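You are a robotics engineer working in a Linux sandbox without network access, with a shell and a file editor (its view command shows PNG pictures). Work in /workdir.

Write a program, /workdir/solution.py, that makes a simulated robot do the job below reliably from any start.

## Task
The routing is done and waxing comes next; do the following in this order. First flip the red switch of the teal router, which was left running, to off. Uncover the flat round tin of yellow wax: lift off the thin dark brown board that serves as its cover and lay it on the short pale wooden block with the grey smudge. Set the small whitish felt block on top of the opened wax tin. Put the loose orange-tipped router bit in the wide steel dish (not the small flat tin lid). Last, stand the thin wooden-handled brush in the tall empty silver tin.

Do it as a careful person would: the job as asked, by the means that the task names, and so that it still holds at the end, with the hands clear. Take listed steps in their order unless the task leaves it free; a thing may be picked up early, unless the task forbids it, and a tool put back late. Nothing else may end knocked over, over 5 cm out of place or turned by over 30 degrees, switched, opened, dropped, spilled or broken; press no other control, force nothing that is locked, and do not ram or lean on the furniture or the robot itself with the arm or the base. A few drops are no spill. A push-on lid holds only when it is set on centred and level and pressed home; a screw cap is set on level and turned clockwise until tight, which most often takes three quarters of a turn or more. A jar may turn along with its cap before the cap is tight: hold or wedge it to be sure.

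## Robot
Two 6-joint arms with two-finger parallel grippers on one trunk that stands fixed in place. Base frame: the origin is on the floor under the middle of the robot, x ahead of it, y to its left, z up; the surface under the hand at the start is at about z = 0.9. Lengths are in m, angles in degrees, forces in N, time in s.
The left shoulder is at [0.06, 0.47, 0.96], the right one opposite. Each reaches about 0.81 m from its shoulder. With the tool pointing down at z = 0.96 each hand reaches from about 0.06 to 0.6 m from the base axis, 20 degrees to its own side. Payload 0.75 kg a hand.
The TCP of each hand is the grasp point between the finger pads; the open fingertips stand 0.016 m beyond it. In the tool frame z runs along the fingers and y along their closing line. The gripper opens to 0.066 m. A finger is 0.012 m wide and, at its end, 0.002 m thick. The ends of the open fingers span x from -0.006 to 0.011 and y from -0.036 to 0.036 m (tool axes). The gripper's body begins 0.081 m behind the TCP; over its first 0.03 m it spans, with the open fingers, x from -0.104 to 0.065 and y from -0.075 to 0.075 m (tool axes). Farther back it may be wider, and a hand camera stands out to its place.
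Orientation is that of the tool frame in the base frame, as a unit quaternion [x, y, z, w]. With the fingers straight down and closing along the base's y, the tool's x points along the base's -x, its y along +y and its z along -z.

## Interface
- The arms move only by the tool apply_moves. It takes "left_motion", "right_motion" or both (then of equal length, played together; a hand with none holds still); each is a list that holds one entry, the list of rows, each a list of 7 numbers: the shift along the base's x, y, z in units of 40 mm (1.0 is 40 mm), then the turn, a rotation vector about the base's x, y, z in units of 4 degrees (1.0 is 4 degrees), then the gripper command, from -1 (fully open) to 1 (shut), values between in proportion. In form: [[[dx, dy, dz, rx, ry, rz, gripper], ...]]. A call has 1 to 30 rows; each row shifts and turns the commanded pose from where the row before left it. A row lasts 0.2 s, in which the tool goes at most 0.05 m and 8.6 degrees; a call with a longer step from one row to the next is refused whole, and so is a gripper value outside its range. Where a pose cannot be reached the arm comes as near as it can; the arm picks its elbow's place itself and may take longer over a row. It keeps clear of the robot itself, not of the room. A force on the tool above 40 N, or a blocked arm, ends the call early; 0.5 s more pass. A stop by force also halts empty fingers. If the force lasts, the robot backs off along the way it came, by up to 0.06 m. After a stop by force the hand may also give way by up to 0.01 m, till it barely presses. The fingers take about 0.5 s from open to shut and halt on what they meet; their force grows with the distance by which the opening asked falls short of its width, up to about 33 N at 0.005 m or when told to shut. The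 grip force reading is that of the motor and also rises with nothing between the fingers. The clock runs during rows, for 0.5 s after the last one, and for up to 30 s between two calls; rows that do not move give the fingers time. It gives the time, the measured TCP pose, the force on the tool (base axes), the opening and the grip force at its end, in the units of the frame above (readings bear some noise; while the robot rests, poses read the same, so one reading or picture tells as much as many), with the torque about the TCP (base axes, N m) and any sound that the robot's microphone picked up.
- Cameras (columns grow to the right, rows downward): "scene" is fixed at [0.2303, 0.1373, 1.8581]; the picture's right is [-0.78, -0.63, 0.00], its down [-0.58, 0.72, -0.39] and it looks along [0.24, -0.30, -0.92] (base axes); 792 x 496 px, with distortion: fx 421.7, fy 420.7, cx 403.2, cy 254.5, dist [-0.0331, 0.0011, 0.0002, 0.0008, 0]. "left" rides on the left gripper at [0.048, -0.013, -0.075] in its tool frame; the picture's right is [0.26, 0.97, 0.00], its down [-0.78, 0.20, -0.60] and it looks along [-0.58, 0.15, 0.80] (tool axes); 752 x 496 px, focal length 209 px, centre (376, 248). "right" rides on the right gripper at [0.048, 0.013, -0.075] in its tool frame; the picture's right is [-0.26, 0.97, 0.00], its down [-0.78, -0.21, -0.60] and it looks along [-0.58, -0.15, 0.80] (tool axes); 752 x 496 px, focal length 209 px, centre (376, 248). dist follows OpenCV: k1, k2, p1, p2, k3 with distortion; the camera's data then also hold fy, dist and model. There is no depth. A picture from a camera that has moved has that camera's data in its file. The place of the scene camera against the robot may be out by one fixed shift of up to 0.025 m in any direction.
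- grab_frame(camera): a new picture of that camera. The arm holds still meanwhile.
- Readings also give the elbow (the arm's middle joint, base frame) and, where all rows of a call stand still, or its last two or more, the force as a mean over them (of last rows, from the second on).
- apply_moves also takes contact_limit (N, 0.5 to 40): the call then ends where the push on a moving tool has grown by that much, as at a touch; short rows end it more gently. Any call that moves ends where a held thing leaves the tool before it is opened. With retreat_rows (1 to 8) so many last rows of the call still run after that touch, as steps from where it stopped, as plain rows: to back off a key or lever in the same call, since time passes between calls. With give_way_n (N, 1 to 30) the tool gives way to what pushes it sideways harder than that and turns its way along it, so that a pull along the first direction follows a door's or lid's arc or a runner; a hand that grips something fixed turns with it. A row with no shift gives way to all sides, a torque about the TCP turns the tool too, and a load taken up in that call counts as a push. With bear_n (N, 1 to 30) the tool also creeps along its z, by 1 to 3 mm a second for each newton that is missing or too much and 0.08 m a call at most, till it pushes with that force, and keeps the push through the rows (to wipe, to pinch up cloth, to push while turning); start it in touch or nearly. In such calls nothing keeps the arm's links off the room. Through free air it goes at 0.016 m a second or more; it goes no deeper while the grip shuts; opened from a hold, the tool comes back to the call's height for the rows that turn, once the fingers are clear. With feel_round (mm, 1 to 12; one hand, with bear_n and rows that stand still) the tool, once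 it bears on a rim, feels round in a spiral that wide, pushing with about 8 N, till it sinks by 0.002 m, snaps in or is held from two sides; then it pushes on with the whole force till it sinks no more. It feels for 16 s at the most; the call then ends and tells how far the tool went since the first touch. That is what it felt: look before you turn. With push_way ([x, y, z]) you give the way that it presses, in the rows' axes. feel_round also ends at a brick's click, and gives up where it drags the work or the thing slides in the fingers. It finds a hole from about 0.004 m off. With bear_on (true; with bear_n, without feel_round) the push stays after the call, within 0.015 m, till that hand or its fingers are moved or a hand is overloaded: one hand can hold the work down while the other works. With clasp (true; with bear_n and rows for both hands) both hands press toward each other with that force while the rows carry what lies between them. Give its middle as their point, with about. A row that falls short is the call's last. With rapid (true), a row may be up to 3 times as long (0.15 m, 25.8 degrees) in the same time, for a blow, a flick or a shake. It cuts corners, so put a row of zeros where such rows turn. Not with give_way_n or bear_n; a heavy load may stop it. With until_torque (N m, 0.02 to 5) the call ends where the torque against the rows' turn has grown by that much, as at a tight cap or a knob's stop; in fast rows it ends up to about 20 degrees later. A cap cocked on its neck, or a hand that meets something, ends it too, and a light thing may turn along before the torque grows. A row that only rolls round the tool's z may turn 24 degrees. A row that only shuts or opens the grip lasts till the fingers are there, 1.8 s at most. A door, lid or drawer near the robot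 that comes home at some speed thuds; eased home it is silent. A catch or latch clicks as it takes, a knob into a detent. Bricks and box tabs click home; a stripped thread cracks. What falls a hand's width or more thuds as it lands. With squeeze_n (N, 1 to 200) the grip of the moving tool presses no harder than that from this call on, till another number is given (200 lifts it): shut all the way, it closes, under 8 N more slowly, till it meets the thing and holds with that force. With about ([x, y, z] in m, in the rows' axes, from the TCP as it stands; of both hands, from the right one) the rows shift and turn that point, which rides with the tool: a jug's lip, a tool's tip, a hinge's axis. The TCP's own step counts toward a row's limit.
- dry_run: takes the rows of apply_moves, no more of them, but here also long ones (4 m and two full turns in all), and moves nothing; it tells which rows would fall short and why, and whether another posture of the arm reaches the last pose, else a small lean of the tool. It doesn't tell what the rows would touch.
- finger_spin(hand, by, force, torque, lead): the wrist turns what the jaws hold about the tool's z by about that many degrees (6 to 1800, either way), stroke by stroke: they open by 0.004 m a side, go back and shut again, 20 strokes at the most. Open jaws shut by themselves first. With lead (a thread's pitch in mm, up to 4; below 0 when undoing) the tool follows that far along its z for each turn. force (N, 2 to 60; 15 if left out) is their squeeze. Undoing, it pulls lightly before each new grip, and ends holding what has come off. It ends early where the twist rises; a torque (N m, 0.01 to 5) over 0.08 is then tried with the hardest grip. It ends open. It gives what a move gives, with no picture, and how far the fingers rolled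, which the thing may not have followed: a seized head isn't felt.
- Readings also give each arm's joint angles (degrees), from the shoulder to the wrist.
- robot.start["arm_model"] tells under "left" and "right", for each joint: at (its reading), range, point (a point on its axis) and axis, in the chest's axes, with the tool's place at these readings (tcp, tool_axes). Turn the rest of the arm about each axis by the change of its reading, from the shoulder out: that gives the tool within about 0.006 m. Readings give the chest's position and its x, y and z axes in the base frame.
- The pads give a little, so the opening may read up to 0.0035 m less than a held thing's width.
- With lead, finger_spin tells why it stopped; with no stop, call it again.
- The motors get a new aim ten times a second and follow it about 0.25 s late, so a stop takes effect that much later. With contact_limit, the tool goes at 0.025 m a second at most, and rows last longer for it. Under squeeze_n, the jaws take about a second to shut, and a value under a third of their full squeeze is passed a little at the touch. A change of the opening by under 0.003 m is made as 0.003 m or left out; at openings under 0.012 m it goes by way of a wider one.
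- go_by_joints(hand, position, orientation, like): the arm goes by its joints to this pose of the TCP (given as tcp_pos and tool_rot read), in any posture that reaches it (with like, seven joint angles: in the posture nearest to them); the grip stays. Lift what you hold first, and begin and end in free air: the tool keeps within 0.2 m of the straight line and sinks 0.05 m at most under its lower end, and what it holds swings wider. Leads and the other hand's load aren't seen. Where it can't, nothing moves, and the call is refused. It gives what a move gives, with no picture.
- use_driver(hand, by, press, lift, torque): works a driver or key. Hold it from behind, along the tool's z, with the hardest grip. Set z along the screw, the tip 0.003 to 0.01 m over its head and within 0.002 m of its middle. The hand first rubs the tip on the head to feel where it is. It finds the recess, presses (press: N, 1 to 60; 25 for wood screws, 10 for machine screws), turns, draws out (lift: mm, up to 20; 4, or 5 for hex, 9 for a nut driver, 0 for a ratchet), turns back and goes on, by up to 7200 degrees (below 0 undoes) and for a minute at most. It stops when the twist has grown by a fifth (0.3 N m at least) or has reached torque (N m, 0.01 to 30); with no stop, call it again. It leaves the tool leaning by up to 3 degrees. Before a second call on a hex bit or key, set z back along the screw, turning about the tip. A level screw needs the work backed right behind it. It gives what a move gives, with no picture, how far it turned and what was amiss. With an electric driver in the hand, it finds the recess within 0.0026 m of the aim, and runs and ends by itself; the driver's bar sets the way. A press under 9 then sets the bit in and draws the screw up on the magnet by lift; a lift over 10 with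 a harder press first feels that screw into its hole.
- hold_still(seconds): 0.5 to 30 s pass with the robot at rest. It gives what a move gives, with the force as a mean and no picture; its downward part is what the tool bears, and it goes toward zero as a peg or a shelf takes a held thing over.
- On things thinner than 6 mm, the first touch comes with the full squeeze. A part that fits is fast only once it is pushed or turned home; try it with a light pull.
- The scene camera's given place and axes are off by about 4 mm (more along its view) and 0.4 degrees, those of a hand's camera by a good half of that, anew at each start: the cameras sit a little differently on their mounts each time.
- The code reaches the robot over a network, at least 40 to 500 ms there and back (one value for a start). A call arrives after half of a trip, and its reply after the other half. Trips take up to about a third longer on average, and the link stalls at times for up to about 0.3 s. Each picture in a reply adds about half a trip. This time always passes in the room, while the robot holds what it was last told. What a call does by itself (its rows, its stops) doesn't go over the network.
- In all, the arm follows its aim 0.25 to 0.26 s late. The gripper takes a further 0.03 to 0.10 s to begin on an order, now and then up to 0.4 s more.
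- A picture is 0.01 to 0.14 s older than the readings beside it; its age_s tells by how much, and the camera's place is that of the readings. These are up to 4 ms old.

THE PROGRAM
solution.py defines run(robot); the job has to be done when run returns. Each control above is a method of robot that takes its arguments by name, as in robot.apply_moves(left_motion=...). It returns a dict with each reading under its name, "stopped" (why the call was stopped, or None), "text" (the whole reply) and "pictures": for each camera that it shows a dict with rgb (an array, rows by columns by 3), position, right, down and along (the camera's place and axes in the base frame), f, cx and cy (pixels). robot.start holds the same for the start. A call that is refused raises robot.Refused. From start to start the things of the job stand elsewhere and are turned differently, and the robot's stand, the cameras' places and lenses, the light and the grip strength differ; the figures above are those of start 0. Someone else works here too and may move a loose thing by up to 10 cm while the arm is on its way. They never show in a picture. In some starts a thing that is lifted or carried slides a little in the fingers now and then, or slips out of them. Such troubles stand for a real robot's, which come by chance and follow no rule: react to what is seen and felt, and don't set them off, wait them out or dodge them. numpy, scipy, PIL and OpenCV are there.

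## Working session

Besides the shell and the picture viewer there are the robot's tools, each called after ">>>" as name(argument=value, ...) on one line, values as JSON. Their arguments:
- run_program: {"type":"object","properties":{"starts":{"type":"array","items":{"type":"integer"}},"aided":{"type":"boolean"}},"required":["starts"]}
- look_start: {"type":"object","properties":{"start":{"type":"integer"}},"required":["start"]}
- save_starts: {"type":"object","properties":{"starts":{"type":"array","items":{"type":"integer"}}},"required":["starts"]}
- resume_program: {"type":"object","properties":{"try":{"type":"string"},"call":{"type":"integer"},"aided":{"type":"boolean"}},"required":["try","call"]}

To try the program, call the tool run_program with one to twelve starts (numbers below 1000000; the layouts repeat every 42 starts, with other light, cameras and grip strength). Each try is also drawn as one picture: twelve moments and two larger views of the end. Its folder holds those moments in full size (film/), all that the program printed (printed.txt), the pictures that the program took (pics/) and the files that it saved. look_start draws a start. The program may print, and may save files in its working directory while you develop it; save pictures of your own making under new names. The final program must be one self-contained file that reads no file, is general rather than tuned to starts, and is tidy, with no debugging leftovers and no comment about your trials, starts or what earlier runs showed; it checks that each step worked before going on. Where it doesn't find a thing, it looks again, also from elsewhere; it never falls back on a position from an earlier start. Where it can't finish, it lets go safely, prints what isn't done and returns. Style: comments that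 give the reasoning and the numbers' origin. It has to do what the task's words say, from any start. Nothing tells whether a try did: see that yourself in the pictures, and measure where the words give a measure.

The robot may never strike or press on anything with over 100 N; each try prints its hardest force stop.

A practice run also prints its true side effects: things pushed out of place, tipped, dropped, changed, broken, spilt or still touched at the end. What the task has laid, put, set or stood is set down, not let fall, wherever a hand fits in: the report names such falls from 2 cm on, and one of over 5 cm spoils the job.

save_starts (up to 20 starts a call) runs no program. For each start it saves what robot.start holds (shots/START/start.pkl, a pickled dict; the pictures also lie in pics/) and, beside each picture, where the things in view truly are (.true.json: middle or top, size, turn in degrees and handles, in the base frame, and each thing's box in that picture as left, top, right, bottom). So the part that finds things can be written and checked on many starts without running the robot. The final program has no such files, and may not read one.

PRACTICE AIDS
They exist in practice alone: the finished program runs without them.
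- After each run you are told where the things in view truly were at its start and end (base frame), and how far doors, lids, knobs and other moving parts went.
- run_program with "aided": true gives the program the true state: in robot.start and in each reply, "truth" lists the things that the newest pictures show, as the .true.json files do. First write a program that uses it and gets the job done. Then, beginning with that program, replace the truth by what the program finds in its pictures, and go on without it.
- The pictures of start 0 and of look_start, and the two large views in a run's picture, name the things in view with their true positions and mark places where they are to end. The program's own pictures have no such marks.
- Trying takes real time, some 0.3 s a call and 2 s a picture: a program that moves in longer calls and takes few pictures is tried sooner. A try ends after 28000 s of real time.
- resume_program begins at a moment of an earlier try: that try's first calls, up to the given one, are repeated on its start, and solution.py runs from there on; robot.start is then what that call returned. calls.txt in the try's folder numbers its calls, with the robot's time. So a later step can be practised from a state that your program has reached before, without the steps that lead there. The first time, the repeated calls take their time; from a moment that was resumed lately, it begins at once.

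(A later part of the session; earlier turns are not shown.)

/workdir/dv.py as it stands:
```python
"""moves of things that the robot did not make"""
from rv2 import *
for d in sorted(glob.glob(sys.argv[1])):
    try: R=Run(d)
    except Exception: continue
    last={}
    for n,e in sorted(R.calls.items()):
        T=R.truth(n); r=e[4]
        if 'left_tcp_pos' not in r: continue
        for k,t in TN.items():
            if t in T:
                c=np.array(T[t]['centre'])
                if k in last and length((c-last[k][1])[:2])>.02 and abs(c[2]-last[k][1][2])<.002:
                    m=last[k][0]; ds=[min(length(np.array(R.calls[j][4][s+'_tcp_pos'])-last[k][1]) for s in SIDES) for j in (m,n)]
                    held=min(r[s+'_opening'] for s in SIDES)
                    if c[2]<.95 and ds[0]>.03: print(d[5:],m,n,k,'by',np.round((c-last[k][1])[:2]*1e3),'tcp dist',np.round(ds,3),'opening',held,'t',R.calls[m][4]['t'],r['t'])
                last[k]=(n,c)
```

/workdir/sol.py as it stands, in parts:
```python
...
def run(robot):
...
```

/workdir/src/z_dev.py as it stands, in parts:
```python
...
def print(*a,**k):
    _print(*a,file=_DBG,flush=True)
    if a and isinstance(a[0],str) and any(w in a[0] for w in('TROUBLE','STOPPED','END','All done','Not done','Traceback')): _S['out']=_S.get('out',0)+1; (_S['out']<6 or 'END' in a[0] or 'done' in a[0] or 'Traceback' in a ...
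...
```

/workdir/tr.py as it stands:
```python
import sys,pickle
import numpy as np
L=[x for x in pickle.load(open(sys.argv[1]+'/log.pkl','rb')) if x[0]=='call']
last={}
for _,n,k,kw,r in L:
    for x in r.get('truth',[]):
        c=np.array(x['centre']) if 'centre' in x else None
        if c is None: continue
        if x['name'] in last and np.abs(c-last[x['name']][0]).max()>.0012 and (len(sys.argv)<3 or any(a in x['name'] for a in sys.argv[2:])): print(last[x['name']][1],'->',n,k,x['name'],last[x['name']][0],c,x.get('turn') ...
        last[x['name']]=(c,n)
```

>>> run_program(starts=[7,10,11,12,14,15,16,17,19,20], aided=true)

```text
start 7: the program ran to its end; ended at 571 s after 204 calls; force stops 0; side effects: none; picture: runs/012_start7/film.png
truly, at the start (base frame, m): router switch middle [0.504, -0.05, 1.04], turned to 24.0 degrees (shut -24.0, open 24.0); walnut scrap middle [0.46, 0.14, 0.936], turned -90.0 degrees; maple offcut middle [0.586, 0.276, 0.91], turned 176.0 degrees; hard felt block middle [0.449, -0.047, 0.91], turned -176.0 degrees; open wax tin middle [0.46, 0.14, 0.915], turned -90.0 degrees; widest router bit middle [0.398, -0.198, 0.93], turned 146.0 degrees; steel parts dish middle [0.46, -0.333, 0.921], turned 108.0 degrees; glue brush middle [0.32, -0.129, 0.904], turned 91.0 degrees; brush tin middle [0.623, -0.335, 0.942], turned 122.0 degrees; glue-specked bar clamp trigger middle [0.379, 0.542, 0.917], turned to -0.0 degrees (shut 0.0, open 20.0); glue-specked bar clamp middle [0.366, 0.586, 0.917], turned -95.0 degrees; blue-banded battery middle [0.55, -0.05, 1.099], turned -90.0 degrees; glue-specked bar clamp release lever middle [0.388, 0.579, 0.917], turned to -0.0 degrees (shut 0.0, open 10.0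); plunge router middle [0.55, -0.05, 1.005], turned -90.0 degrees; steel rule middle [0.46, 0.607, 0.921], turned -148.0 degrees; glue-specked bar clamp bar middle [0.5, 0.596, 0.917], slid to 0.1159 (shut 0.0, open 0.198)
truly, at the end (base frame, m): router switch middle [0.504, -0.05, 1.03], turned to -24.0 degrees (shut -24.0, open 24.0); walnut scrap middle [0.584, 0.277, 0.926], turned -4.0 degrees; maple offcut middle [0.586, 0.276, 0.91], turned 176.0 degrees; hard felt block middle [0.457, 0.139, 0.94], turned 172.0 degrees; open wax tin middle [0.46, 0.14, 0.915], turned -90.0 degrees; widest router bit middle [0.346, -0.19, 0.93], turned 11.0 degrees; steel parts dish middle [0.46, -0.333, 0.921], turned 108.0 degrees; glue brush middle [0.32, -0.129, 0.904], turned 91.0 degrees; brush tin middle [0.623, -0.335, 0.942], turned 122.0 degrees
truly, parts that move: router switch turns from -24 (shut) to 24 (open) degrees: 24 at the start, -24 to 24 on the way, -24 at the end; glue-specked bar clamp trigger turns from 0 (shut) to 20 (open) degrees: -0 at the start, -0 to -0 on the way, -0 at the end; glue-specked bar clamp release lever turns from 0 (shut) to 10 (open) degrees: -0 at the start, -0 to -0 on the way, -0 at the end; glue-specked bar clamp bar slides from 0 (shut) to 198 (open) mm: 115.9 at the start, 115.9 to 115.9 on the way, 115.9 at the end; router base slides from 0 (shut) to 14 (open) mm: -0 at the start, -0 to -0 on the way, -0 at the end; router bit turns from 0 (shut) to 360 (open) degrees: 155428 at the start, 155428 to 192685 on the way, 192685 at the end
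   STOPPED 82 stopped in row 5 (right hand): the held thing left the tool; the commanded pose 
 87 TROUBLE the bit is not where it was
 94 TROUBLE no hand can get at the bit
110 TROUBLE the bit is not where it was
148 TROUBLE the bit is nowhere to be seen
Not done: move the bit to the dish, move the brush to the tall tin, check the board, check the felt, check the bit, check the brush
END sim 570 real 668 cpu 108

start 10: the program ran to its end; ended at 281 s after 147 calls; force stops 0; side effects: none; picture: runs/012_start10/film.png
truly, at the start (base frame, m): router switch middle [0.454, 0.0, 1.04], turned to 24.0 degrees (shut -24.0, open 24.0); walnut scrap middle [0.41, 0.19, 0.936], turned -90.0 degrees; maple offcut middle [0.541, 0.13, 0.91], turned 95.0 degrees; hard felt block middle [0.281, 0.013, 0.91], turned -100.0 degrees; open wax tin middle [0.41, 0.19, 0.915], turned -90.0 degrees; widest router bit middle [0.34, -0.078, 0.93], turned -67.0 degrees; steel parts dish middle [0.518, -0.284, 0.921], turned 9.0 degrees; glue brush middle [0.276, -0.128, 0.904], turned 79.0 degrees; brush tin middle [0.696, -0.202, 0.942], turned 112.0 degrees; blue-banded battery middle [0.5, 0.0, 1.099], turned -90.0 degrees; plunge router middle [0.5, 0.0, 1.005], turned -90.0 degrees; router base middle [0.499, -0.001, 0.912], slid to -0.0 (shut 0.0, open 0.014)
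truly, at the end (base frame, m): router switch middle [0.454, 0.0, 1.03], turned to -24.0 degrees (shut -24.0, open 24.0); walnut scrap middle [0.541, 0.131, 0.926], turned -84.0 degrees; maple offcut middle [0.541, 0.13, 0.91], turned 95.0 degrees; hard felt block middle [0.406, 0.193, 0.94], turned 106.0 degrees; open wax tin middle [0.405, 0.189, 0.915], turned -90.0 degrees; widest router bit middle [0.517, -0.277, 0.923], turned -163.0 degrees; steel parts dish middle [0.518, -0.284, 0.921], turned 9.0 degrees; glue brush middle [0.694, -0.202, 0.99], turned 180.0 degrees; brush tin middle [0.696, -0.202, 0.942], turned 112.0 degrees; wax tin lid middle [0.559, -0.475, 0.904], turned -90.0 degrees
truly, parts that move: router switch turns from -24 (shut) to 24 (open) degrees: 24 at the start, -24 to 24 on the way, -24 at the end; router base slides from 0 (shut) to 14 (open) mm: -0 at the start, -0 to 0.3 on the way, -0 at the end; glue-specked bar clamp trigger turns from 0 (shut) to 20 (open) degrees: -0 at the start, -0 to -0 on the way, -0 at the end; glue-specked bar clamp release lever turns from 0 (shut) to 10 (open) degrees: -0 at the start, -0 to -0 on the way, -0 at the end; glue-specked bar clamp bar slides from 0 (shut) to 198 (open) mm: 115.9 at the start, 115.9 to 115.9 on the way, 115.9 at the end; router bit turns from 0 (shut) to 360 (open) degrees: 102080 at the start, 102080 to 193484 on the way, 193484 at the end
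110 TROUBLE the brush has moved
All done.
END sim 273 real 420 cpu 46

start 11: the program ran to its end; ended at 445 s after 234 calls; force stops 0; side effects: none; picture: runs/012_start11/film.png
truly, at the start (base frame, m): router switch middle [0.504, 0.0, 1.04], turned to 24.0 degrees (shut -24.0, open 24.0); walnut scrap middle [0.46, 0.19, 0.936], turned -90.0 degrees; maple offcut middle [0.698, 0.238, 0.91], turned 44.0 degrees; hard felt block middle [0.465, 0.032, 0.91], turned 174.0 degrees; open wax tin middle [0.46, 0.19, 0.915], turned -90.0 degrees; widest router bit middle [0.475, -0.106, 0.93], turned 22.0 degrees; steel parts dish middle [0.36, -0.307, 0.921], turned 174.0 degrees; glue brush middle [0.369, -0.048, 0.904], turned -18.0 degrees; brush tin middle [0.573, -0.312, 0.942], turned -5.0 degrees; glue-specked bar clamp trigger middle [0.379, 0.592, 0.917], turned to -0.0 degrees (shut 0.0, open 20.0); glue-specked bar clamp middle [0.366, 0.636, 0.917], turned -95.0 degrees; glue-specked bar clamp release lever middle [0.388, 0.629, 0.917], turned to -0.0 degrees (shut 0.0, open 10.0); blue-banded battery middle [0.55, 0.0, 1.099], turned -90.0 degrees; steel rule middle [0.46, 0.657, 0.921], turned -148.0 degrees; glue-specked bar clamp bar middle [0.5, 0.646, 0.917], slid to 0.1159 (shut 0.0, open 0.198); plunge router middle [0.55, 0.0, 1.005], turned -90.0 degrees
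truly, at the end (base frame, m): router switch middle [0.504, 0.0, 1.03], turned to -24.0 degrees (shut -24.0, open 24.0); walnut scrap middle [0.698, 0.237, 0.926], turned -15.0 degrees; maple offcut middle [0.697, 0.237, 0.91], turned 44.0 degrees; hard felt block middle [0.459, 0.191, 0.94], turned 110.0 degrees; open wax tin middle [0.46, 0.19, 0.915], turned -90.0 degrees; widest router bit middle [0.363, -0.301, 0.923], turned -63.0 degrees; steel parts dish middle [0.36, -0.307, 0.921], turned 174.0 degrees; glue brush middle [0.573, -0.306, 0.979], turned 89.0 degrees; brush tin middle [0.572, -0.326, 0.942], turned 1.0 degrees; glue-specked bar clamp middle [0.366, 0.636, 0.917], turned -95.0 degrees; glue-specked bar clamp trigger middle [0.379, 0.592, 0.917], turned to -0.0 degrees (shut 0.0, open 20.0); glue-specked bar clamp release lever middle [0.388, 0.629, 0.917], turned to -0.0 degrees (shut 0.0, open 10.0); steel rule middle [0.46, 0.657, 0.921], turned -148.0 degrees; glue-specked bar clamp bar middle [0.5, 0.646, 0.917], slid to 0.1159 (shut 0.0, open 0.198)
truly, parts that move: router switch turns from -24 (shut) to 24 (open) degrees: 24 at the start, -24 to 24 on the way, -24 at the end; glue-specked bar clamp trigger turns from 0 (shut) to 20 (open) degrees: -0 at the start, -0 to -0 on the way, -0 at the end; glue-specked bar clamp release lever turns from 0 (shut) to 10 (open) degrees: -0 at the start, -0 to -0 on the way, -0 at the end; glue-specked bar clamp bar slides from 0 (shut) to 198 (open) mm: 115.9 at the start, 115.9 to 115.9 on the way, 115.9 at the end; router base slides from 0 (shut) to 14 (open) mm: -0 at the start, -0 to 0.7 on the way, -0 at the end; router bit turns from 0 (shut) to 360 (open) degrees: 154298 at the start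, 154298 to 187098 on the way, 187098 at the end
 53 TROUBLE the felt has moved
   STOPPED 71 stopped in row 22 (left hand): the held thing left the tool; the commanded pose 
   STOPPED 134 stopped in row 5 (right hand): the held thing left the tool; the commanded pose 
All done.
END sim 440 real 573 cpu 56

start 12: the program ran to its end; ended at 240 s after 127 calls; force stops 0; side effects: none; picture: runs/012_start12/film.png
truly, at the start (base frame, m): router switch middle [0.504, 0.0, 1.04], turned to 24.0 degrees (shut -24.0, open 24.0); walnut scrap middle [0.46, 0.19, 0.936], turned -90.0 degrees; maple offcut middle [0.666, 0.293, 0.91], turned -27.0 degrees; hard felt block middle [0.445, -0.006, 0.91], turned -41.0 degrees; open wax tin middle [0.46, 0.19, 0.915], turned -90.0 degrees; widest router bit middle [0.445, -0.148, 0.93], turned -101.0 degrees; steel parts dish middle [0.506, -0.334, 0.921], turned 176.0 degrees; glue brush middle [0.345, -0.148, 0.904], turned 101.0 degrees; brush tin middle [0.687, -0.207, 0.942], turned 155.0 degrees; glue-specked bar clamp trigger middle [0.379, 0.592, 0.917], turned to -0.0 degrees (shut 0.0, open 20.0); glue-specked bar clamp middle [0.366, 0.636, 0.917], turned -95.0 degrees; blue-banded battery middle [0.55, 0.0, 1.099], turned -90.0 degrees; glue-specked bar clamp release lever middle [0.388, 0.629, 0.917], turned to -0.0 degrees (shut 0.0, open 10.0); plunge router middle [0.55, 0.0, 1.005], turned -90.0 degrees; steel rule middle [0.46, 0.657, 0.921], turned -148.0 degrees; glue-specked bar clamp bar middle [0.5, 0.646, 0.917], slid to 0.1159 (shut 0.0, open 0.198)
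truly, at the end (base frame, m): router switch middle [0.504, 0.0, 1.03], turned to -24.0 degrees (shut -24.0, open 24.0); walnut scrap middle [0.667, 0.293, 0.926], turned -27.0 degrees; maple offcut middle [0.666, 0.293, 0.91], turned -27.0 degrees; hard felt block middle [0.459, 0.188, 0.94], turned -40.0 degrees; open wax tin middle [0.46, 0.19, 0.915], turned -90.0 degrees; widest router bit middle [0.508, -0.322, 0.923], turned 103.0 degrees; steel parts dish middle [0.506, -0.334, 0.921], turned 176.0 degrees; glue brush middle [0.692, -0.2, 0.99], turned -7.0 degrees; brush tin middle [0.689, -0.207, 0.942], turned 155.0 degrees; glue-specked bar clamp middle [0.366, 0.636, 0.917], turned -95.0 degrees; glue-specked bar clamp trigger middle [0.379, 0.592, 0.917], turned to -0.0 degrees (shut 0.0, open 20.0); glue-specked bar clamp release lever middle [0.388, 0.629, 0.917], turned to -0.0 degrees (shut 0.0, open 10.0); steel rule middle [0.46, 0.657, 0.921], turned -148.0 degrees; glue-specked bar clamp bar middle [0.5, 0.646, 0.917], slid to 0.1159 (shut 0.0, open 0.198)
truly, parts that move: router switch turns from -24 (shut) to 24 (open) degrees: 24 at the start, -24 to 24 on the way, -24 at the end; glue-specked bar clamp trigger turns from 0 (shut) to 20 (open) degrees: -0 at the start, -0 to -0 on the way, -0 at the end; glue-specked bar clamp release lever turns from 0 (shut) to 10 (open) degrees: -0 at the start, -0 to -0 on the way, -0 at the end; glue-specked bar clamp bar slides from 0 (shut) to 198 (open) mm: 115.9 at the start, 115.9 to 115.9 on the way, 115.9 at the end; router base slides from 0 (shut) to 14 (open) mm: -0 at the start, -0 to 1 on the way, -0 at the end; router bit turns from 0 (shut) to 360 (open) degrees: 153400 at the start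, 153400 to 177519 on the way, 177519 at the end
All done.
END sim 232 real 367 cpu 41

start 14: the program ran to its end; ended at 255 s after 130 calls; force stops 0; side effects: none; picture: runs/012_start14/film.png
truly, at the start (base frame, m): router switch middle [0.504, 0.0, 1.04], turned to 24.0 degrees (shut -24.0, open 24.0); walnut scrap middle [0.46, 0.19, 0.936], turned -90.0 degrees; maple offcut middle [0.575, 0.199, 0.91], turned 74.0 degrees; hard felt block middle [0.336, 0.083, 0.91], turned 97.0 degrees; open wax tin middle [0.46, 0.19, 0.915], turned -90.0 degrees; widest router bit middle [0.507, -0.198, 0.93], turned 138.0 degrees; steel parts dish middle [0.4, -0.247, 0.921], turned -178.0 degrees; glue brush middle [0.359, -0.077, 0.904], turned -33.0 degrees; brush tin middle [0.614, -0.275, 0.942], turned -155.0 degrees; blue-banded battery middle [0.55, 0.0, 1.099], turned -90.0 degrees; plunge router middle [0.55, 0.0, 1.005], turned -90.0 degrees; router base middle [0.549, -0.001, 0.912], slid to -0.0 (shut 0.0, open 0.014)
truly, at the end (base frame, m): router switch middle [0.504, 0.0, 1.03], turned to -24.0 degrees (shut -24.0, open 24.0); walnut scrap middle [0.574, 0.199, 0.926], turned -75.0 degrees; maple offcut middle [0.574, 0.199, 0.91], turned 74.0 degrees; hard felt block middle [0.464, 0.19, 0.94], turned 146.0 degrees; open wax tin middle [0.461, 0.191, 0.915], turned -90.0 degrees; widest router bit middle [0.412, -0.255, 0.923], turned -78.0 degrees; steel parts dish middle [0.4, -0.247, 0.921], turned -178.0 degrees; glue brush middle [0.609, -0.295, 0.979], turned -104.0 degrees; brush tin middle [0.614, -0.275, 0.942], turned -155.0 degrees
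truly, parts that move: router switch turns from -24 (shut) to 24 (open) degrees: 24 at the start, -24 to 24 on the way, -24 at the end; router base slides from 0 (shut) to 14 (open) mm: -0 at the start, -0 to 0.4 on the way, -0 at the end; glue-specked bar clamp trigger turns from 0 (shut) to 20 (open) degrees: -0 at the start, -0 to -0 on the way, -0 at the end; glue-specked bar clamp release lever turns from 0 (shut) to 10 (open) degrees: -0 at the start, -0 to -0 on the way, -0 at the end; glue-specked bar clamp bar slides from 0 (shut) to 198 (open) mm: 115.9 at the start, 115.9 to 115.9 on the way, 115.9 at the end; router bit turns from 0 (shut) to 360 (open) degrees: 165972 at the start, 165972 to 201466 on the way, 201466 at the end
All done.
END sim 248 real 361 cpu 37

start 15: the program ran to its end; ended at 294 s after 139 calls; force stops 0; side effects: none; picture: runs/012_start15/film.png
truly, at the start (base frame, m): router switch middle [0.504, 0.0, 1.04], turned to 24.0 degrees (shut -24.0, open 24.0); walnut scrap middle [0.46, 0.19, 0.936], turned -90.0 degrees; maple offcut middle [0.583, 0.207, 0.91], turned 121.0 degrees; hard felt block middle [0.432, -0.06, 0.91], turned 84.0 degrees; open wax tin middle [0.46, 0.19, 0.915], turned -90.0 degrees; widest router bit middle [0.421, -0.14, 0.93], turned 134.0 degrees; steel parts dish middle [0.532, -0.34, 0.921], turned -2.0 degrees; glue brush middle [0.387, -0.258, 0.904], turned 99.0 degrees; brush tin middle [0.72, -0.19, 0.942], turned -39.0 degrees; blue-banded battery middle [0.55, 0.0, 1.099], turned -90.0 degrees; plunge router middle [0.55, 0.0, 1.005], turned -90.0 degrees; router base middle [0.549, -0.001, 0.912], slid to -0.0 (shut 0.0, open 0.014)
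truly, at the end (base frame, m): router switch middle [0.504, -0.001, 1.03], turned to -24.0 degrees (shut -24.0, open 24.0); walnut scrap middle [0.588, 0.209, 0.926], turned -59.0 degrees; maple offcut middle [0.585, 0.208, 0.91], turned 121.0 degrees; hard felt block middle [0.46, 0.192, 0.94], turned 65.0 degrees; open wax tin middle [0.46, 0.19, 0.915], turned -90.0 degrees; widest router bit middle [0.536, -0.344, 0.923], turned -152.0 degrees; steel parts dish middle [0.532, -0.34, 0.921], turned -2.0 degrees; glue brush middle [0.705, -0.205, 0.981], turned -155.0 degrees; brush tin middle [0.72, -0.19, 0.942], turned -39.0 degrees; glue-specked bar clamp middle [0.366, 0.636, 0.917], turned -95.0 degrees; glue-specked bar clamp trigger middle [0.379, 0.592, 0.917], turned to -0.0 degrees (shut 0.0, open 20.0); glue-specked bar clamp release lever middle [0.388, 0.629, 0.917], turned to -0.0 degrees (shut 0.0, open 10.0); steel rule middle [0.46, 0.657, 0.921], turned -148.0 degrees; glue-specked bar clamp bar middle [0.5, 0.646, 0.917], slid to 0.1159 (shut 0.0, open 0.198)
truly, parts that move: router switch turns from -24 (shut) to 24 (open) degrees: 24 at the start, -24 to 24 on the way, -24 at the end; router base slides from 0 (shut) to 14 (open) mm: -0 at the start, -0 to 5.7 on the way, -0 at the end; glue-specked bar clamp trigger turns from 0 (shut) to 20 (open) degrees: -0 at the start, -0 to -0 on the way, -0 at the end; glue-specked bar clamp release lever turns from 0 (shut) to 10 (open) degrees: -0 at the start, -0 to -0 on the way, -0 at the end; glue-specked bar clamp bar slides from 0 (shut) to 198 (open) mm: 115.9 at the start, 115.9 to 115.9 on the way, 115.9 at the end; router bit turns from 0 (shut) to 360 (open) degrees: 170828 at the start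, 170828 to 213772 on the way, 213772 at the end
 44 TROUBLE the block has been moved
All done.
END sim 284 real 412 cpu 46

start 16: the program ran to its end; ended at 242 s after 128 calls; force stops 0; side effects: none; picture: runs/012_start16/film.png
truly, at the start (base frame, m): router switch middle [0.454, 0.05, 1.04], turned to 24.0 degrees (shut -24.0, open 24.0); walnut scrap middle [0.41, 0.24, 0.936], turned -90.0 degrees; maple offcut middle [0.553, 0.262, 0.91], turned -169.0 degrees; hard felt block middle [0.378, 0.127, 0.91], turned 7.0 degrees; open wax tin middle [0.41, 0.24, 0.915], turned -90.0 degrees; widest router bit middle [0.518, -0.092, 0.93], turned 134.0 degrees; steel parts dish middle [0.385, -0.234, 0.921], turned -113.0 degrees; glue brush middle [0.329, -0.03, 0.904], turned -113.0 degrees; brush tin middle [0.622, -0.047, 0.942], turned 160.0 degrees; blue-banded battery middle [0.5, 0.05, 1.099], turned -90.0 degrees; plunge router middle [0.5, 0.05, 1.005], turned -90.0 degrees; router base middle [0.499, 0.049, 0.912], slid to -0.0 (shut 0.0, open 0.014)
truly, at the end (base frame, m): router switch middle [0.454, 0.05, 1.03], turned to -24.0 degrees (shut -24.0, open 24.0); walnut scrap middle [0.553, 0.264, 0.926], turned -166.0 degrees; maple offcut middle [0.553, 0.262, 0.91], turned -169.0 degrees; hard felt block middle [0.408, 0.243, 0.94], turned -3.0 degrees; open wax tin middle [0.41, 0.243, 0.915], turned -90.0 degrees; widest router bit middle [0.38, -0.24, 0.923], turned 148.0 degrees; steel parts dish middle [0.385, -0.234, 0.921], turned -113.0 degrees; glue brush middle [0.622, -0.048, 0.99], turned 46.0 degrees; brush tin middle [0.622, -0.047, 0.942], turned 160.0 degrees
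truly, parts that move: router switch turns from -24 (shut) to 24 (open) degrees: 24 at the start, -24 to 24 on the way, -24 at the end; router base slides from 0 (shut) to 14 (open) mm: -0 at the start, -0 to 0.2 on the way, -0 at the end; glue-specked bar clamp trigger turns from 0 (shut) to 20 (open) degrees: -0 at the start, -0 to -0 on the way, -0 at the end; glue-specked bar clamp release lever turns from 0 (shut) to 10 (open) degrees: -0 at the start, -0 to -0 on the way, -0 at the end; glue-specked bar clamp bar slides from 0 (shut) to 198 (open) mm: 115.9 at the start, 115.9 to 115.9 on the way, 115.9 at the end; router bit turns from 0 (shut) to 360 (open) degrees: 164442 at the start, 164442 to 189293 on the way, 189293 at the end
All done.
END sim 235 real 362 cpu 41

start 17: the program ran to its end; ended at 354 s after 141 calls; force stops 0; side effects: none; picture: runs/012_start17/film.png
truly, at the start (base frame, m): router switch middle [0.554, -0.05, 1.04], turned to 24.0 degrees (shut -24.0, open 24.0); walnut scrap middle [0.51, 0.14, 0.936], turned -90.0 degrees; maple offcut middle [0.703, 0.24, 0.91], turned -150.0 degrees; hard felt block middle [0.588, 0.042, 0.91], turned -16.0 degrees; open wax tin middle [0.51, 0.14, 0.915], turned -90.0 degrees; widest router bit middle [0.484, -0.095, 0.93], turned 68.0 degrees; steel parts dish middle [0.42, -0.346, 0.921], turned -10.0 degrees; glue brush middle [0.404, -0.077, 0.904], turned 101.0 degrees; brush tin middle [0.666, -0.277, 0.942], turned -126.0 degrees; glue-specked bar clamp trigger middle [0.429, 0.542, 0.917], turned to -0.0 degrees (shut 0.0, open 20.0); glue-specked bar clamp middle [0.416, 0.586, 0.917], turned -95.0 degrees; glue-specked bar clamp release lever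 middle [0.438, 0.579, 0.917], turned to -0.0 degrees (shut 0.0, open 10.0); blue-banded battery middle [0.6, -0.05, 1.099], turned -90.0 degrees; steel rule middle [0.51, 0.607, 0.921], turned -148.0 degrees; plunge router middle [0.6, -0.05, 1.005], turned -90.0 degrees; glue-specked bar clamp bar middle [0.55, 0.596, 0.917], slid to 0.1159 (shut 0.0, open 0.198)
truly, at the end (base frame, m): router switch middle [0.554, -0.05, 1.03], turned to -24.0 degrees (shut -24.0, open 24.0); walnut scrap middle [0.704, 0.24, 0.926], turned -15.0 degrees; maple offcut middle [0.703, 0.24, 0.91], turned -150.0 degrees; hard felt block middle [0.588, 0.042, 0.91], turned -16.0 degrees; open wax tin middle [0.51, 0.14, 0.915], turned -90.0 degrees; widest router bit middle [0.484, -0.095, 0.93], turned 68.0 degrees; steel parts dish middle [0.42, -0.346, 0.921], turned -10.0 degrees; glue brush middle [0.414, -0.001, 0.904], turned 100.0 degrees; brush tin middle [0.666, -0.277, 0.942], turned -126.0 degrees; glue-specked bar clamp middle [0.416, 0.586, 0.917], turned -95.0 degrees; glue-specked bar clamp release lever middle [0.438, 0.579, 0.917], turned to -0.0 degrees (shut 0.0, open 10.0); glue-specked bar clamp trigger middle [0.429, 0.542, 0.917], turned to -0.0 degrees (shut 0.0, open 20.0); steel rule middle [0.51, 0.607, 0.921], turned -148.0 degrees; glue-specked bar clamp bar middle [0.55, 0.596, 0.917], slid to 0.1159 (shut 0.0, open 0.198)
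truly, parts that move: router switch turns from -24 (shut) to 24 (open) degrees: 24 at the start, -24 to 24 on the way, -24 at the end; glue-specked bar clamp trigger turns from 0 (shut) to 20 (open) degrees: -0 at the start, -0 to -0 on the way, -0 at the end; glue-specked bar clamp release lever turns from 0 (shut) to 10 (open) degrees: -0 at the start, -0 to -0 on the way, -0 at the end; glue-specked bar clamp bar slides from 0 (shut) to 198 (open) mm: 115.9 at the start, 115.9 to 115.9 on the way, 115.9 at the end; router base slides from 0 (shut) to 14 (open) mm: -0 at the start, -0 to 1 on the way, -0 at the end; router bit turns from 0 (shut) to 360 (open) degrees: 173921 at the start, 173921 to 198339 on the way, 198339 at the end
 74 TROUBLE the fingers missed the felt
 84 TROUBLE the fingers missed the felt
 95 TROUBLE the fingers missed the felt
107 TROUBLE the fingers missed the felt
118 TROUBLE the fingers missed the felt
Not done: move the felt to the wax tin, move the bit to the dish, move the brush to the tall tin, check the board, check the felt, check the bit, check the brush
END sim 354 real 462 cpu 84

start 19: the program ran to its end; ended at 310 s after 165 calls; force stops 0; side effects: none; picture: runs/012_start19/film.png
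truly, at the start (base frame, m): router switch middle [0.554, 0.05, 1.04], turned to 24.0 degrees (shut -24.0, open 24.0); walnut scrap middle [0.51, 0.24, 0.936], turned -90.0 degrees; maple offcut middle [0.694, 0.306, 0.91], turned 142.0 degrees; hard felt block middle [0.516, 0.124, 0.91], turned -77.0 degrees; open wax tin middle [0.51, 0.24, 0.915], turned -90.0 degrees; widest router bit middle [0.416, -0.113, 0.93], turned -31.0 degrees; steel parts dish middle [0.46, -0.234, 0.921], turned -19.0 degrees; glue brush middle [0.403, 0.039, 0.904], turned 70.0 degrees; brush tin middle [0.689, -0.245, 0.942], turned -37.0 degrees; blue-banded battery middle [0.6, 0.05, 1.099], turned -90.0 degrees; plunge router middle [0.6, 0.05, 1.005], turned -90.0 degrees; router base middle [0.599, 0.049, 0.912], slid to -0.0 (shut 0.0, open 0.014)
truly, at the end (base frame, m): router switch middle [0.554, 0.049, 1.03], turned to -24.0 degrees (shut -24.0, open 24.0); walnut scrap middle [0.697, 0.306, 0.926], turned -38.0 degrees; maple offcut middle [0.694, 0.306, 0.91], turned 142.0 degrees; hard felt block middle [0.511, 0.243, 0.94], turned -4.0 degrees; open wax tin middle [0.51, 0.245, 0.915], turned -91.0 degrees; widest router bit middle [0.468, -0.233, 0.923], turned 122.0 degrees; steel parts dish middle [0.46, -0.234, 0.921], turned -19.0 degrees; glue brush middle [0.679, -0.263, 0.979], turned -121.0 degrees; brush tin middle [0.689, -0.245, 0.942], turned -36.0 degrees; glue-specked bar clamp middle [0.416, 0.686, 0.917], turned -95.0 degrees; glue-specked bar clamp trigger middle [0.429, 0.642, 0.917], turned to -0.0 degrees (shut 0.0, open 20.0); glue-specked bar clamp release lever middle [0.438, 0.679, 0.917], turned to -0.0 degrees (shut 0.0, open 10.0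); steel rule middle [0.51, 0.707, 0.921], turned -148.0 degrees; glue-specked bar clamp bar middle [0.55, 0.696, 0.917], slid to 0.1159 (shut 0.0, open 0.198)
truly, parts that move: router switch turns from -24 (shut) to 24 (open) degrees: 24 at the start, -24 to 24 on the way, -24 at the end; router base slides from 0 (shut) to 14 (open) mm: -0 at the start, -0 to 1.9 on the way, -0 at the end; glue-specked bar clamp trigger turns from 0 (shut) to 20 (open) degrees: -0 at the start, -0 to -0 on the way, -0 at the end; glue-specked bar clamp release lever turns from 0 (shut) to 10 (open) degrees: -0 at the start, -0 to -0 on the way, -0 at the end; glue-specked bar clamp bar slides from 0 (shut) to 198 (open) mm: 115.9 at the start, 115.9 to 115.9 on the way, 115.9 at the end; router bit turns from 0 (shut) to 360 (open) degrees: 177014 at the start, 177014 to 201466 on the way, 201466 at the end
107 TROUBLE the brush has moved
All done.
END sim 303 real 435 cpu 47

start 20: the program ran to its end; ended at 485 s after 214 calls; force stops 0; side effects: none; picture: runs/012_start20/film.png
truly, at the start (base frame, m): router switch middle [0.554, 0.05, 1.04], turned to 24.0 degrees (shut -24.0, open 24.0); walnut scrap middle [0.51, 0.24, 0.936], turned -90.0 degrees; maple offcut middle [0.695, 0.326, 0.91], turned 85.0 degrees; hard felt block middle [0.381, 0.201, 0.91], turned -22.0 degrees; open wax tin middle [0.51, 0.24, 0.915], turned -90.0 degrees; widest router bit middle [0.459, -0.093, 0.93], turned -87.0 degrees; steel parts dish middle [0.468, -0.222, 0.921], turned 109.0 degrees; glue brush middle [0.507, 0.104, 0.904], turned -120.0 degrees; brush tin middle [0.695, -0.179, 0.942], turned -137.0 degrees; blue-banded battery middle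 [0.6, 0.05, 1.099], turned -90.0 degrees; plunge router middle [0.6, 0.05, 1.005], turned -90.0 degrees; wax tin lid middle [0.659, -0.425, 0.904], turned -90.0 degrees; router base middle [0.599, 0.049, 0.912], slid to -0.0 (shut 0.0, open 0.014)
truly, at the end (base frame, m): router switch middle [0.554, 0.05, 1.03], turned to -24.0 degrees (shut -24.0, open 24.0); walnut scrap middle [0.696, 0.325, 0.926], turned -34.0 degrees; maple offcut middle [0.695, 0.326, 0.91], turned 85.0 degrees; hard felt block middle [0.511, 0.239, 0.94], turned -176.0 degrees; open wax tin middle [0.51, 0.24, 0.915], turned -90.0 degrees; widest router bit middle [0.474, -0.208, 0.923], turned -89.0 degrees; steel parts dish middle [0.468, -0.222, 0.921], turned 109.0 degrees; glue brush middle [0.567, 0.169, 0.904], turned -119.0 degrees; brush tin middle [0.695, -0.179, 0.942], turned -137.0 degrees; glue-specked bar clamp middle [0.416, 0.686, 0.917], turned -95.0 degrees; glue-specked bar clamp trigger middle [0.429, 0.642, 0.917], turned to -0.0 degrees (shut 0.0, open 20.0); steel rule middle [0.51, 0.707, 0.921], turned -148.0 degrees; glue-specked bar clamp bar middle [0.55, 0.696, 0.917], slid to 0.1159 (shut 0.0, open 0.198)
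truly, parts that move: router switch turns from -24 (shut) to 24 (open) degrees: 24 at the start, -24 to 24 on the way, -24 at the end; router base slides from 0 (shut) to 14 (open) mm: -0 at the start, -0 to 0.1 on the way, -0 at the end; glue-specked bar clamp trigger turns from 0 (shut) to 20 (open) degrees: -0 at the start, -0 to -0 on the way, -0 at the end; glue-specked bar clamp bar slides from 0 (shut) to 198 (open) mm: 115.9 at the start, 115.9 to 115.9 on the way, 115.9 at the end; router bit turns from 0 (shut) to 360 (open) degrees: 172025 at the start, 172025 to 205124 on the way, 205124 at the end
102 TROUBLE the brush is not where it was
Not done: move the brush to the tall tin, check the board, check the felt, check the bit, check the brush
END sim 485 real 621 cpu 74
```

```bash
cd /workdir; export OMP_NUM_THREADS=1; python3 dv.py 'runs/012_start*'; ./d 12.7 70 112 250 | grep -v reach | sed -E 's/(board|wax tin|block|dish|tall tin|felt|router|brush) [0-9.\/]+ mv[0-9]+ e(\[[^]]*\])? ?//g' | cut -c1-150;  python3 tr.py runs/012_start7 bit | cut -c1-120 | head -30
```

```text
012_start10 108 109 brush by [ 13. -53.] tcp dist [0.09 0.06] opening 0.042 t 194.0 195.6
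012_start11 49 51 felt by [-2. 59.] tcp dist [0.1  0.06] opening 0.066 t 106.0 108.2
012_start17 51 53 brush by [10. 76.] tcp dist [0.08 0.05] opening 0.0 t 112.2 114.7
012_start19 105 106 brush by [ 87. -24.] tcp dist [0.09 0.05] opening 0.0419 t 205.7 207.3
012_start20 97 99 brush by [27. 37.] tcp dist [0.64 0.12] opening 0.0658 t 182.0 188.7
012_start20 99 101 brush by [29. 38.] tcp dist [0.16 0.12] opening 0.0658 t 188.7 192.4
 70 t127 look left 0.2s  
 72 t131 look scene 0.7s  bit 0.65/1.0 mv3 e[9 0 0] [
 72 pick bit right cost 1.1 az 65 tilt 40 q [ 28   2 118  43  34 112] into dish leg [ 0  0 62] 0.7s
 74 t137 look right 0.2s  bit 0.72/1.0 mv2 e[ 8  1 -1] 
 74 pick bit right cost 1.3 az 65 tilt 40 q [ 28   2 118  44  34 112] into dish leg [ 0  0 62] 0.1s
 77 t141 look right 0.1s  bit 0.65/1.0 mv3 e[ 8  1 -1] 
 80   shut 16.3
 85 t155 look scene 1.2s  bit 0.43/1.0 mv128 e[ 8 19  0] 
 85 pick bit right cost 1.5 az 76 tilt 40 q [ 33  -1 122  46  37 105] into dish leg [50  0 17] 0.9s
 87 t162 look right 0.7s  bit?! 0.03/1.0 mv0 e[ 9 19  0] 
 87 TROUBLE the bit is not where it was
 89 t167 look scene 1.3s  bit?! 0.42/1.0 mv0 e[ 9 19  0] 
 91 t172 look right 0.8s  bit?! 0.30/1.0 mv0 e[ 9 19  0] 
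 94 t183 look left 0.7s  bit 0.59/1.0 mv133 e[  6 -23 -21] 
 94 pick bit NOWHERE 0.1s
 94 pick bit NOWHERE 0.1s
 94 TROUBLE no hand can get at the bit
 96 t190 look scene 1.3s  bit?! 0.31/1.0 mv0 e[  6 -23 -21] 
 98 t197 look right 0.7s  bit?! 0.20/1.0 mv0 e[  7 -23 -21] 
101 t210 look left 0.7s  bit?! 0.20/1.0 mv0 e[  7 -23 -21] 
103 t217 look scene 2.4s  bit?! 0.31/1.0 mv0 e[  7 -23 -21] 
105 t224 look left 2.4s  bit?! 0.00/0.0 mv0 e[  7 -23 -21] 
108 t234 look right 2.4s  bit 0.63/0.3 mv63 e[ -9 -13 -21] 
108 pick bit right cost 8.1 az 27 tilt 8 q [ 45  10 105  -3  57  19] into dish leg [50  0 17] 0.0s
108 pick bit right cost 9.3 az 27 tilt 8 q [ 45  10 105  -3  57  19] into bench leg [50  0 17] 0.0s
110 t239 look right 0.8s  bit?! 0.23/1.0 mv0 e[ -9 -13 -21] 
110 TROUBLE the bit is not where it was
112 t244 look scene 1.2s  bit?! 0.35/1.0 mv0 e[-10 -13 -21] 
80 -> 81 apply_moves widest router bit [ 0.399 -0.199  0.93 ] [ 0.398 -0.199  0.942] None
81 -> 82 apply_moves widest router bit [ 0.398 -0.199  0.942] [ 0.346 -0.19   0.931] None
```

```bash
cd /workdir; export OMP_NUM_THREADS=1; python3 rv2.py 12.7:85,87,91,94,108,110 crop bit
```

```text
(no output)
```

View /workdir/v/a.png

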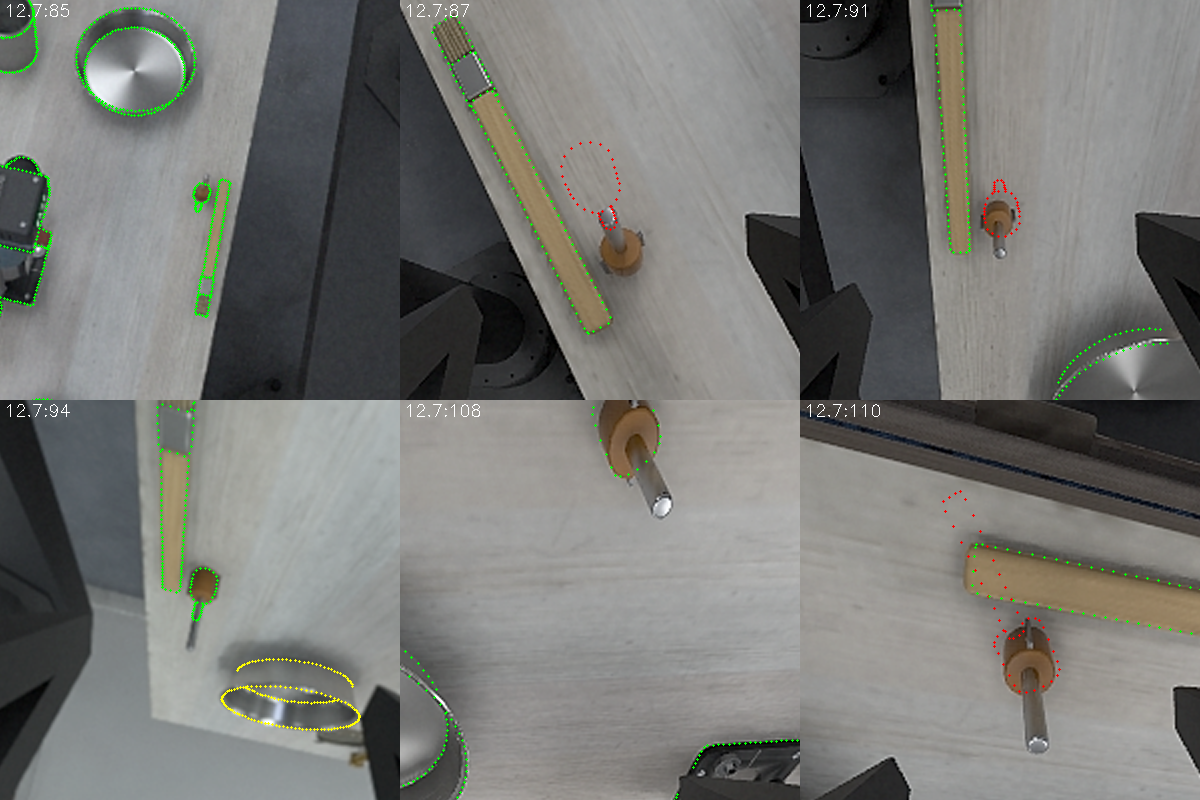

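```bash
cd /workdir; export OMP_NUM_THREADS=1; cat > dd <<'E'
#!/bin/bash
# dd run.start a b keep-name : dbg lines with only that thing's matches
./d $1 $2 $3 400 | python3 -c "
import sys,re
for l in sys.stdin:
    for n in ['board','wax tin','block','dish','tall tin','felt','router','brush','bit']:
        if n not in '$4': l=re.sub(n+r'[?!]* [0-9./]+ mv[0-9]+ e(\[[^]]*\])? ?','',l)
    l=re.sub(r' F \[.*','',re.sub(r' +',' ',l))
    print(l.rstrip()[:150])"
E
chmod +x dd; ./dd 12.17 46 86 felt; echo; ./dd 12.20 95 135 brush | grep -v reach
```

```text
 46 t99 look scene 0.9s felt 0.50/1.0 mv14 e[-211 -133 0]
 46 pick felt left cost 7.6 az -66 tilt 33 q [ 58 35 70 6 42 -27] into wax tin leg [50 0 17] 1.3s
 46 pick felt left cost 7.6 az -66 tilt 33 q [ 58 35 70 6 42 -27] into bench leg [50 0 17] 1.0s
 46 drag right cost 1.2 az 40 tilt 15 q [ 51 19 90 -3 57 103] into None leg [-18 -68 0] 0.1s
 48 t107 look right 0.4s felt 0.47/1.0 mv7 e[-217 -134 0]
 48 drag right cost 1.4 az 40 tilt 15 q [ 52 18 91 -4 56 103] into None leg [ 0 -130 0] 0.2s
 49 shut 0.0
 51 reach x2 miss 0.9 [-0.6 0.1 -0.2]
 52 t112 look right 0.3s felt 0.54/0.7 mv3 e[-219 -133 0]
 55 reach x3 miss 1.3 [-0.9 -0.6 -0.4]
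 57 reach x1 miss 2.1 [ 0.7 -0.2 1.6]
 59 t125 look right 0.4s felt 0.37/1.0 mv6 e[-221 -264 0]
 61 t130 look scene 2.3s felt?! 0.16/1.0 mv0 e[-221 -264 0]
 63 t136 look right 0.4s felt?! 0.36/1.0 mv0 e[-221 -264 0]
 66 t146 look left 0.4s felt?! 0.20/1.0 mv0 e[-221 -264 0]
 68 t152 look scene 1.0s felt 0.49/1.0 mv231 e[-210 -46 0]
 68 pick felt left cost 7.0 az -69 tilt 18 q [ 53 31 73 6 59 131] into wax tin leg [50 0 17] 1.8s
 68 pick felt left cost 6.8 az -79 tilt 26 q [ 52 30 76 14 51 -55] into bench leg [50 0 17] 1.4s
 70 t162 look left 0.4s felt 0.42/1.0 mv9 e[-212 -45 0]
 70 pick felt left cost 7.8 az -61 tilt 18 q [ 54 30 74 3 57 142] into wax tin leg [50 0 17] 1.3s
 70 pick felt left cost 7.7 az -61 tilt 18 q [ 54 30 74 3 57 142] into bench leg [50 0 17] 1.3s
 71 reach x1 miss 1.2 [-0. -0. -1.1]
 72 t167 look left 0.3s felt 0.48/1.0 mv1 e[-211 -45 0]
 73 reach x1 miss 1.8 [-1.3 -0.6 0.6]
 74 shut 0.0
 74 TROUBLE the fingers missed the felt
 75 reach x1 miss 1.3 [-0.2 -0.2 1. ]
 78 t180 look scene 1.0s felt 0.54/1.0 mv8 e[-210 -42 0]
 78 pick felt left cost 7.3 az -67 tilt 18 q [ 53 30 74 5 58 134] into wax tin leg [50 0 17] 1.8s
 78 pick felt left cost 7.4 az -77 tilt 26 q [ 52 29 78 14 50 -53] into bench leg [50 0 17] 1.4s
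 80 t190 look left 0.6s felt 0.43/1.0 mv8 e[-212 -39 0]
 80 pick felt left cost 8.0 az -62 tilt 18 q [ 54 29 76 3 57 141] into wax tin leg [50 0 17] 1.4s
 80 pick felt left cost 7.9 az -62 tilt 18 q [ 54 29 76 3 57 141] into bench leg [50 0 17] 1.3s
 81 reach x1 miss 1.4 [-0.2 0.4 -1.2]
 82 t195 look left 0.5s felt 0.48/1.0 mv1 e[-211 -40 0]
 83 reach x1 miss 1.4 [-0.1 -0.9 0.3]
 84 shut 0.0
 84 TROUBLE the fingers missed the felt
 85 reach x1 miss 2.0 [-1.2 1.1 0.2]

 96 t177 look right 0.7s
 98 t182 look scene 0.9s brush 0.76/1.0 mv1 e[ 6 -1 0]
 98 pick brush right cost 2.1 az 60 tilt 40 q [ 49 44 59 11 39 -16] into tall tin leg [ 0 0 62] 0.1s
100 t189 look right 1.6s brush 0.74/1.0 mv56 e[ 5 -3 0]
100 pick brush right cost 9.5 az 60 tilt 56 q [ 49 50 55 26 22 -31] into tall tin leg [ 0 0 62] 0.0s
100 pick brush right cost 12.9 az 60 tilt 56 q [ 49 50 55 26 22 -31] into bench leg [ 0 0 62] 0.2s
102 t192 look right 1.5s brush?! 0.15/1.0 mv0 e[-17 -32 0]
102 TROUBLE the brush is not where it was
104 t200 look scene 2.2s brush 0.74/1.0 mv39 e[ 6 -1 0]
104 pick brush NOWHERE 0.0s
104 pick brush NOWHERE 0.0s
104 drag left cost 5.8 az 20 tilt 30 q [ 39 39 64 -29 63 69] into None leg [-92 -92 0] 0.7s
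107 t212 look left 0.2s brush 0.75/1.0 mv1 e[ 6 -2 0]
107 drag left cost 5.6 az 20 tilt 30 q [ 39 39 64 -29 63 69] into None leg [-92 -92 0] 0.3s
108 shut 0.0
110 t216 look left 0.2s brush 0.65/0.5 mv0 e[ 5 -2 0]
117 t229 look left 1.4s brush?! 0.16/1.0 mv17 e[-75 -85 -3]
120 t241 look scene 2.2s brush 0.65/1.0 mv125 e[ 6 0 -3]
120 pick brush NOWHERE 0.0s
120 pick brush NOWHERE 0.0s
120 drag left cost 6.0 az 20 tilt 30 q [ 39 39 64 -29 63 69] into None leg [-92 -92 0] 0.7s
123 t253 look left 0.2s brush 0.67/1.0 mv5 e[ 7 -4 -3]
123 drag left cost 7.1 az 20 tilt 30 q [ 39 40 63 -29 64 69] into None leg [-92 -92 0] 0.7s
124 shut 0.0
126 t258 look left 1.5s brush 0.60/0.6 mv1 e[ 7 -4 -3]
133 t272 look left 1.5s brush 0.60/1.0 mv147 e[12 6 -3]
135 t279 look scene 0.9s brush 0.64/1.0 mv9 e[ 6 0 -3]
135 pick brush NOWHERE 0.0s
135 pick brush NOWHERE 0.0s
135 drag left cost 9.2 az -40 tilt 15 q [ 27 44 52 3 70 -13] into None leg [18 68 0] 1.8s
```

```bash
cd /workdir; export OMP_NUM_THREADS=1; ./dd 12.17 0 46 felt | grep "look.*felt"; ./dd 12.20 108 118 brush;  python3 rv2.py 12.17:3,48,70+12.20:110
```

```text
 3 t6 look scene 10.7s felt 0.49/1.0 mv99 e[-224 -152 0]
 5 t21 look left 0.6s felt 0.46/1.0 mv34 e[-214 -129 0]
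 8 t29 look right 0.6s felt 0.42/1.0 mv1 e[-215 -129 0]
 10 t33 look scene 0.5s felt 0.50/0.9 mv1 e[-215 -129 0]
 25 t64 look scene 0.5s felt 0.50/0.9 mv1 e[-215 -129 0]
 46 t99 look scene 0.9s felt 0.50/1.0 mv14 e[-211 -133 0]
108 shut 0.0
109 reach x1 miss 3.0 [-2.4 0.1 -0.3]
110 t216 look left 0.2s brush 0.65/0.5 mv0 e[ 5 -2 0]
113 reach x3 miss 11.2 [ 2.6 -2. 9.3]
115 reach x1 miss 60.0 [-33.4 -25.8 -36.5]
117 t229 look left 1.4s brush?! 0.16/1.0 mv17 e[-75 -85 -3]
```

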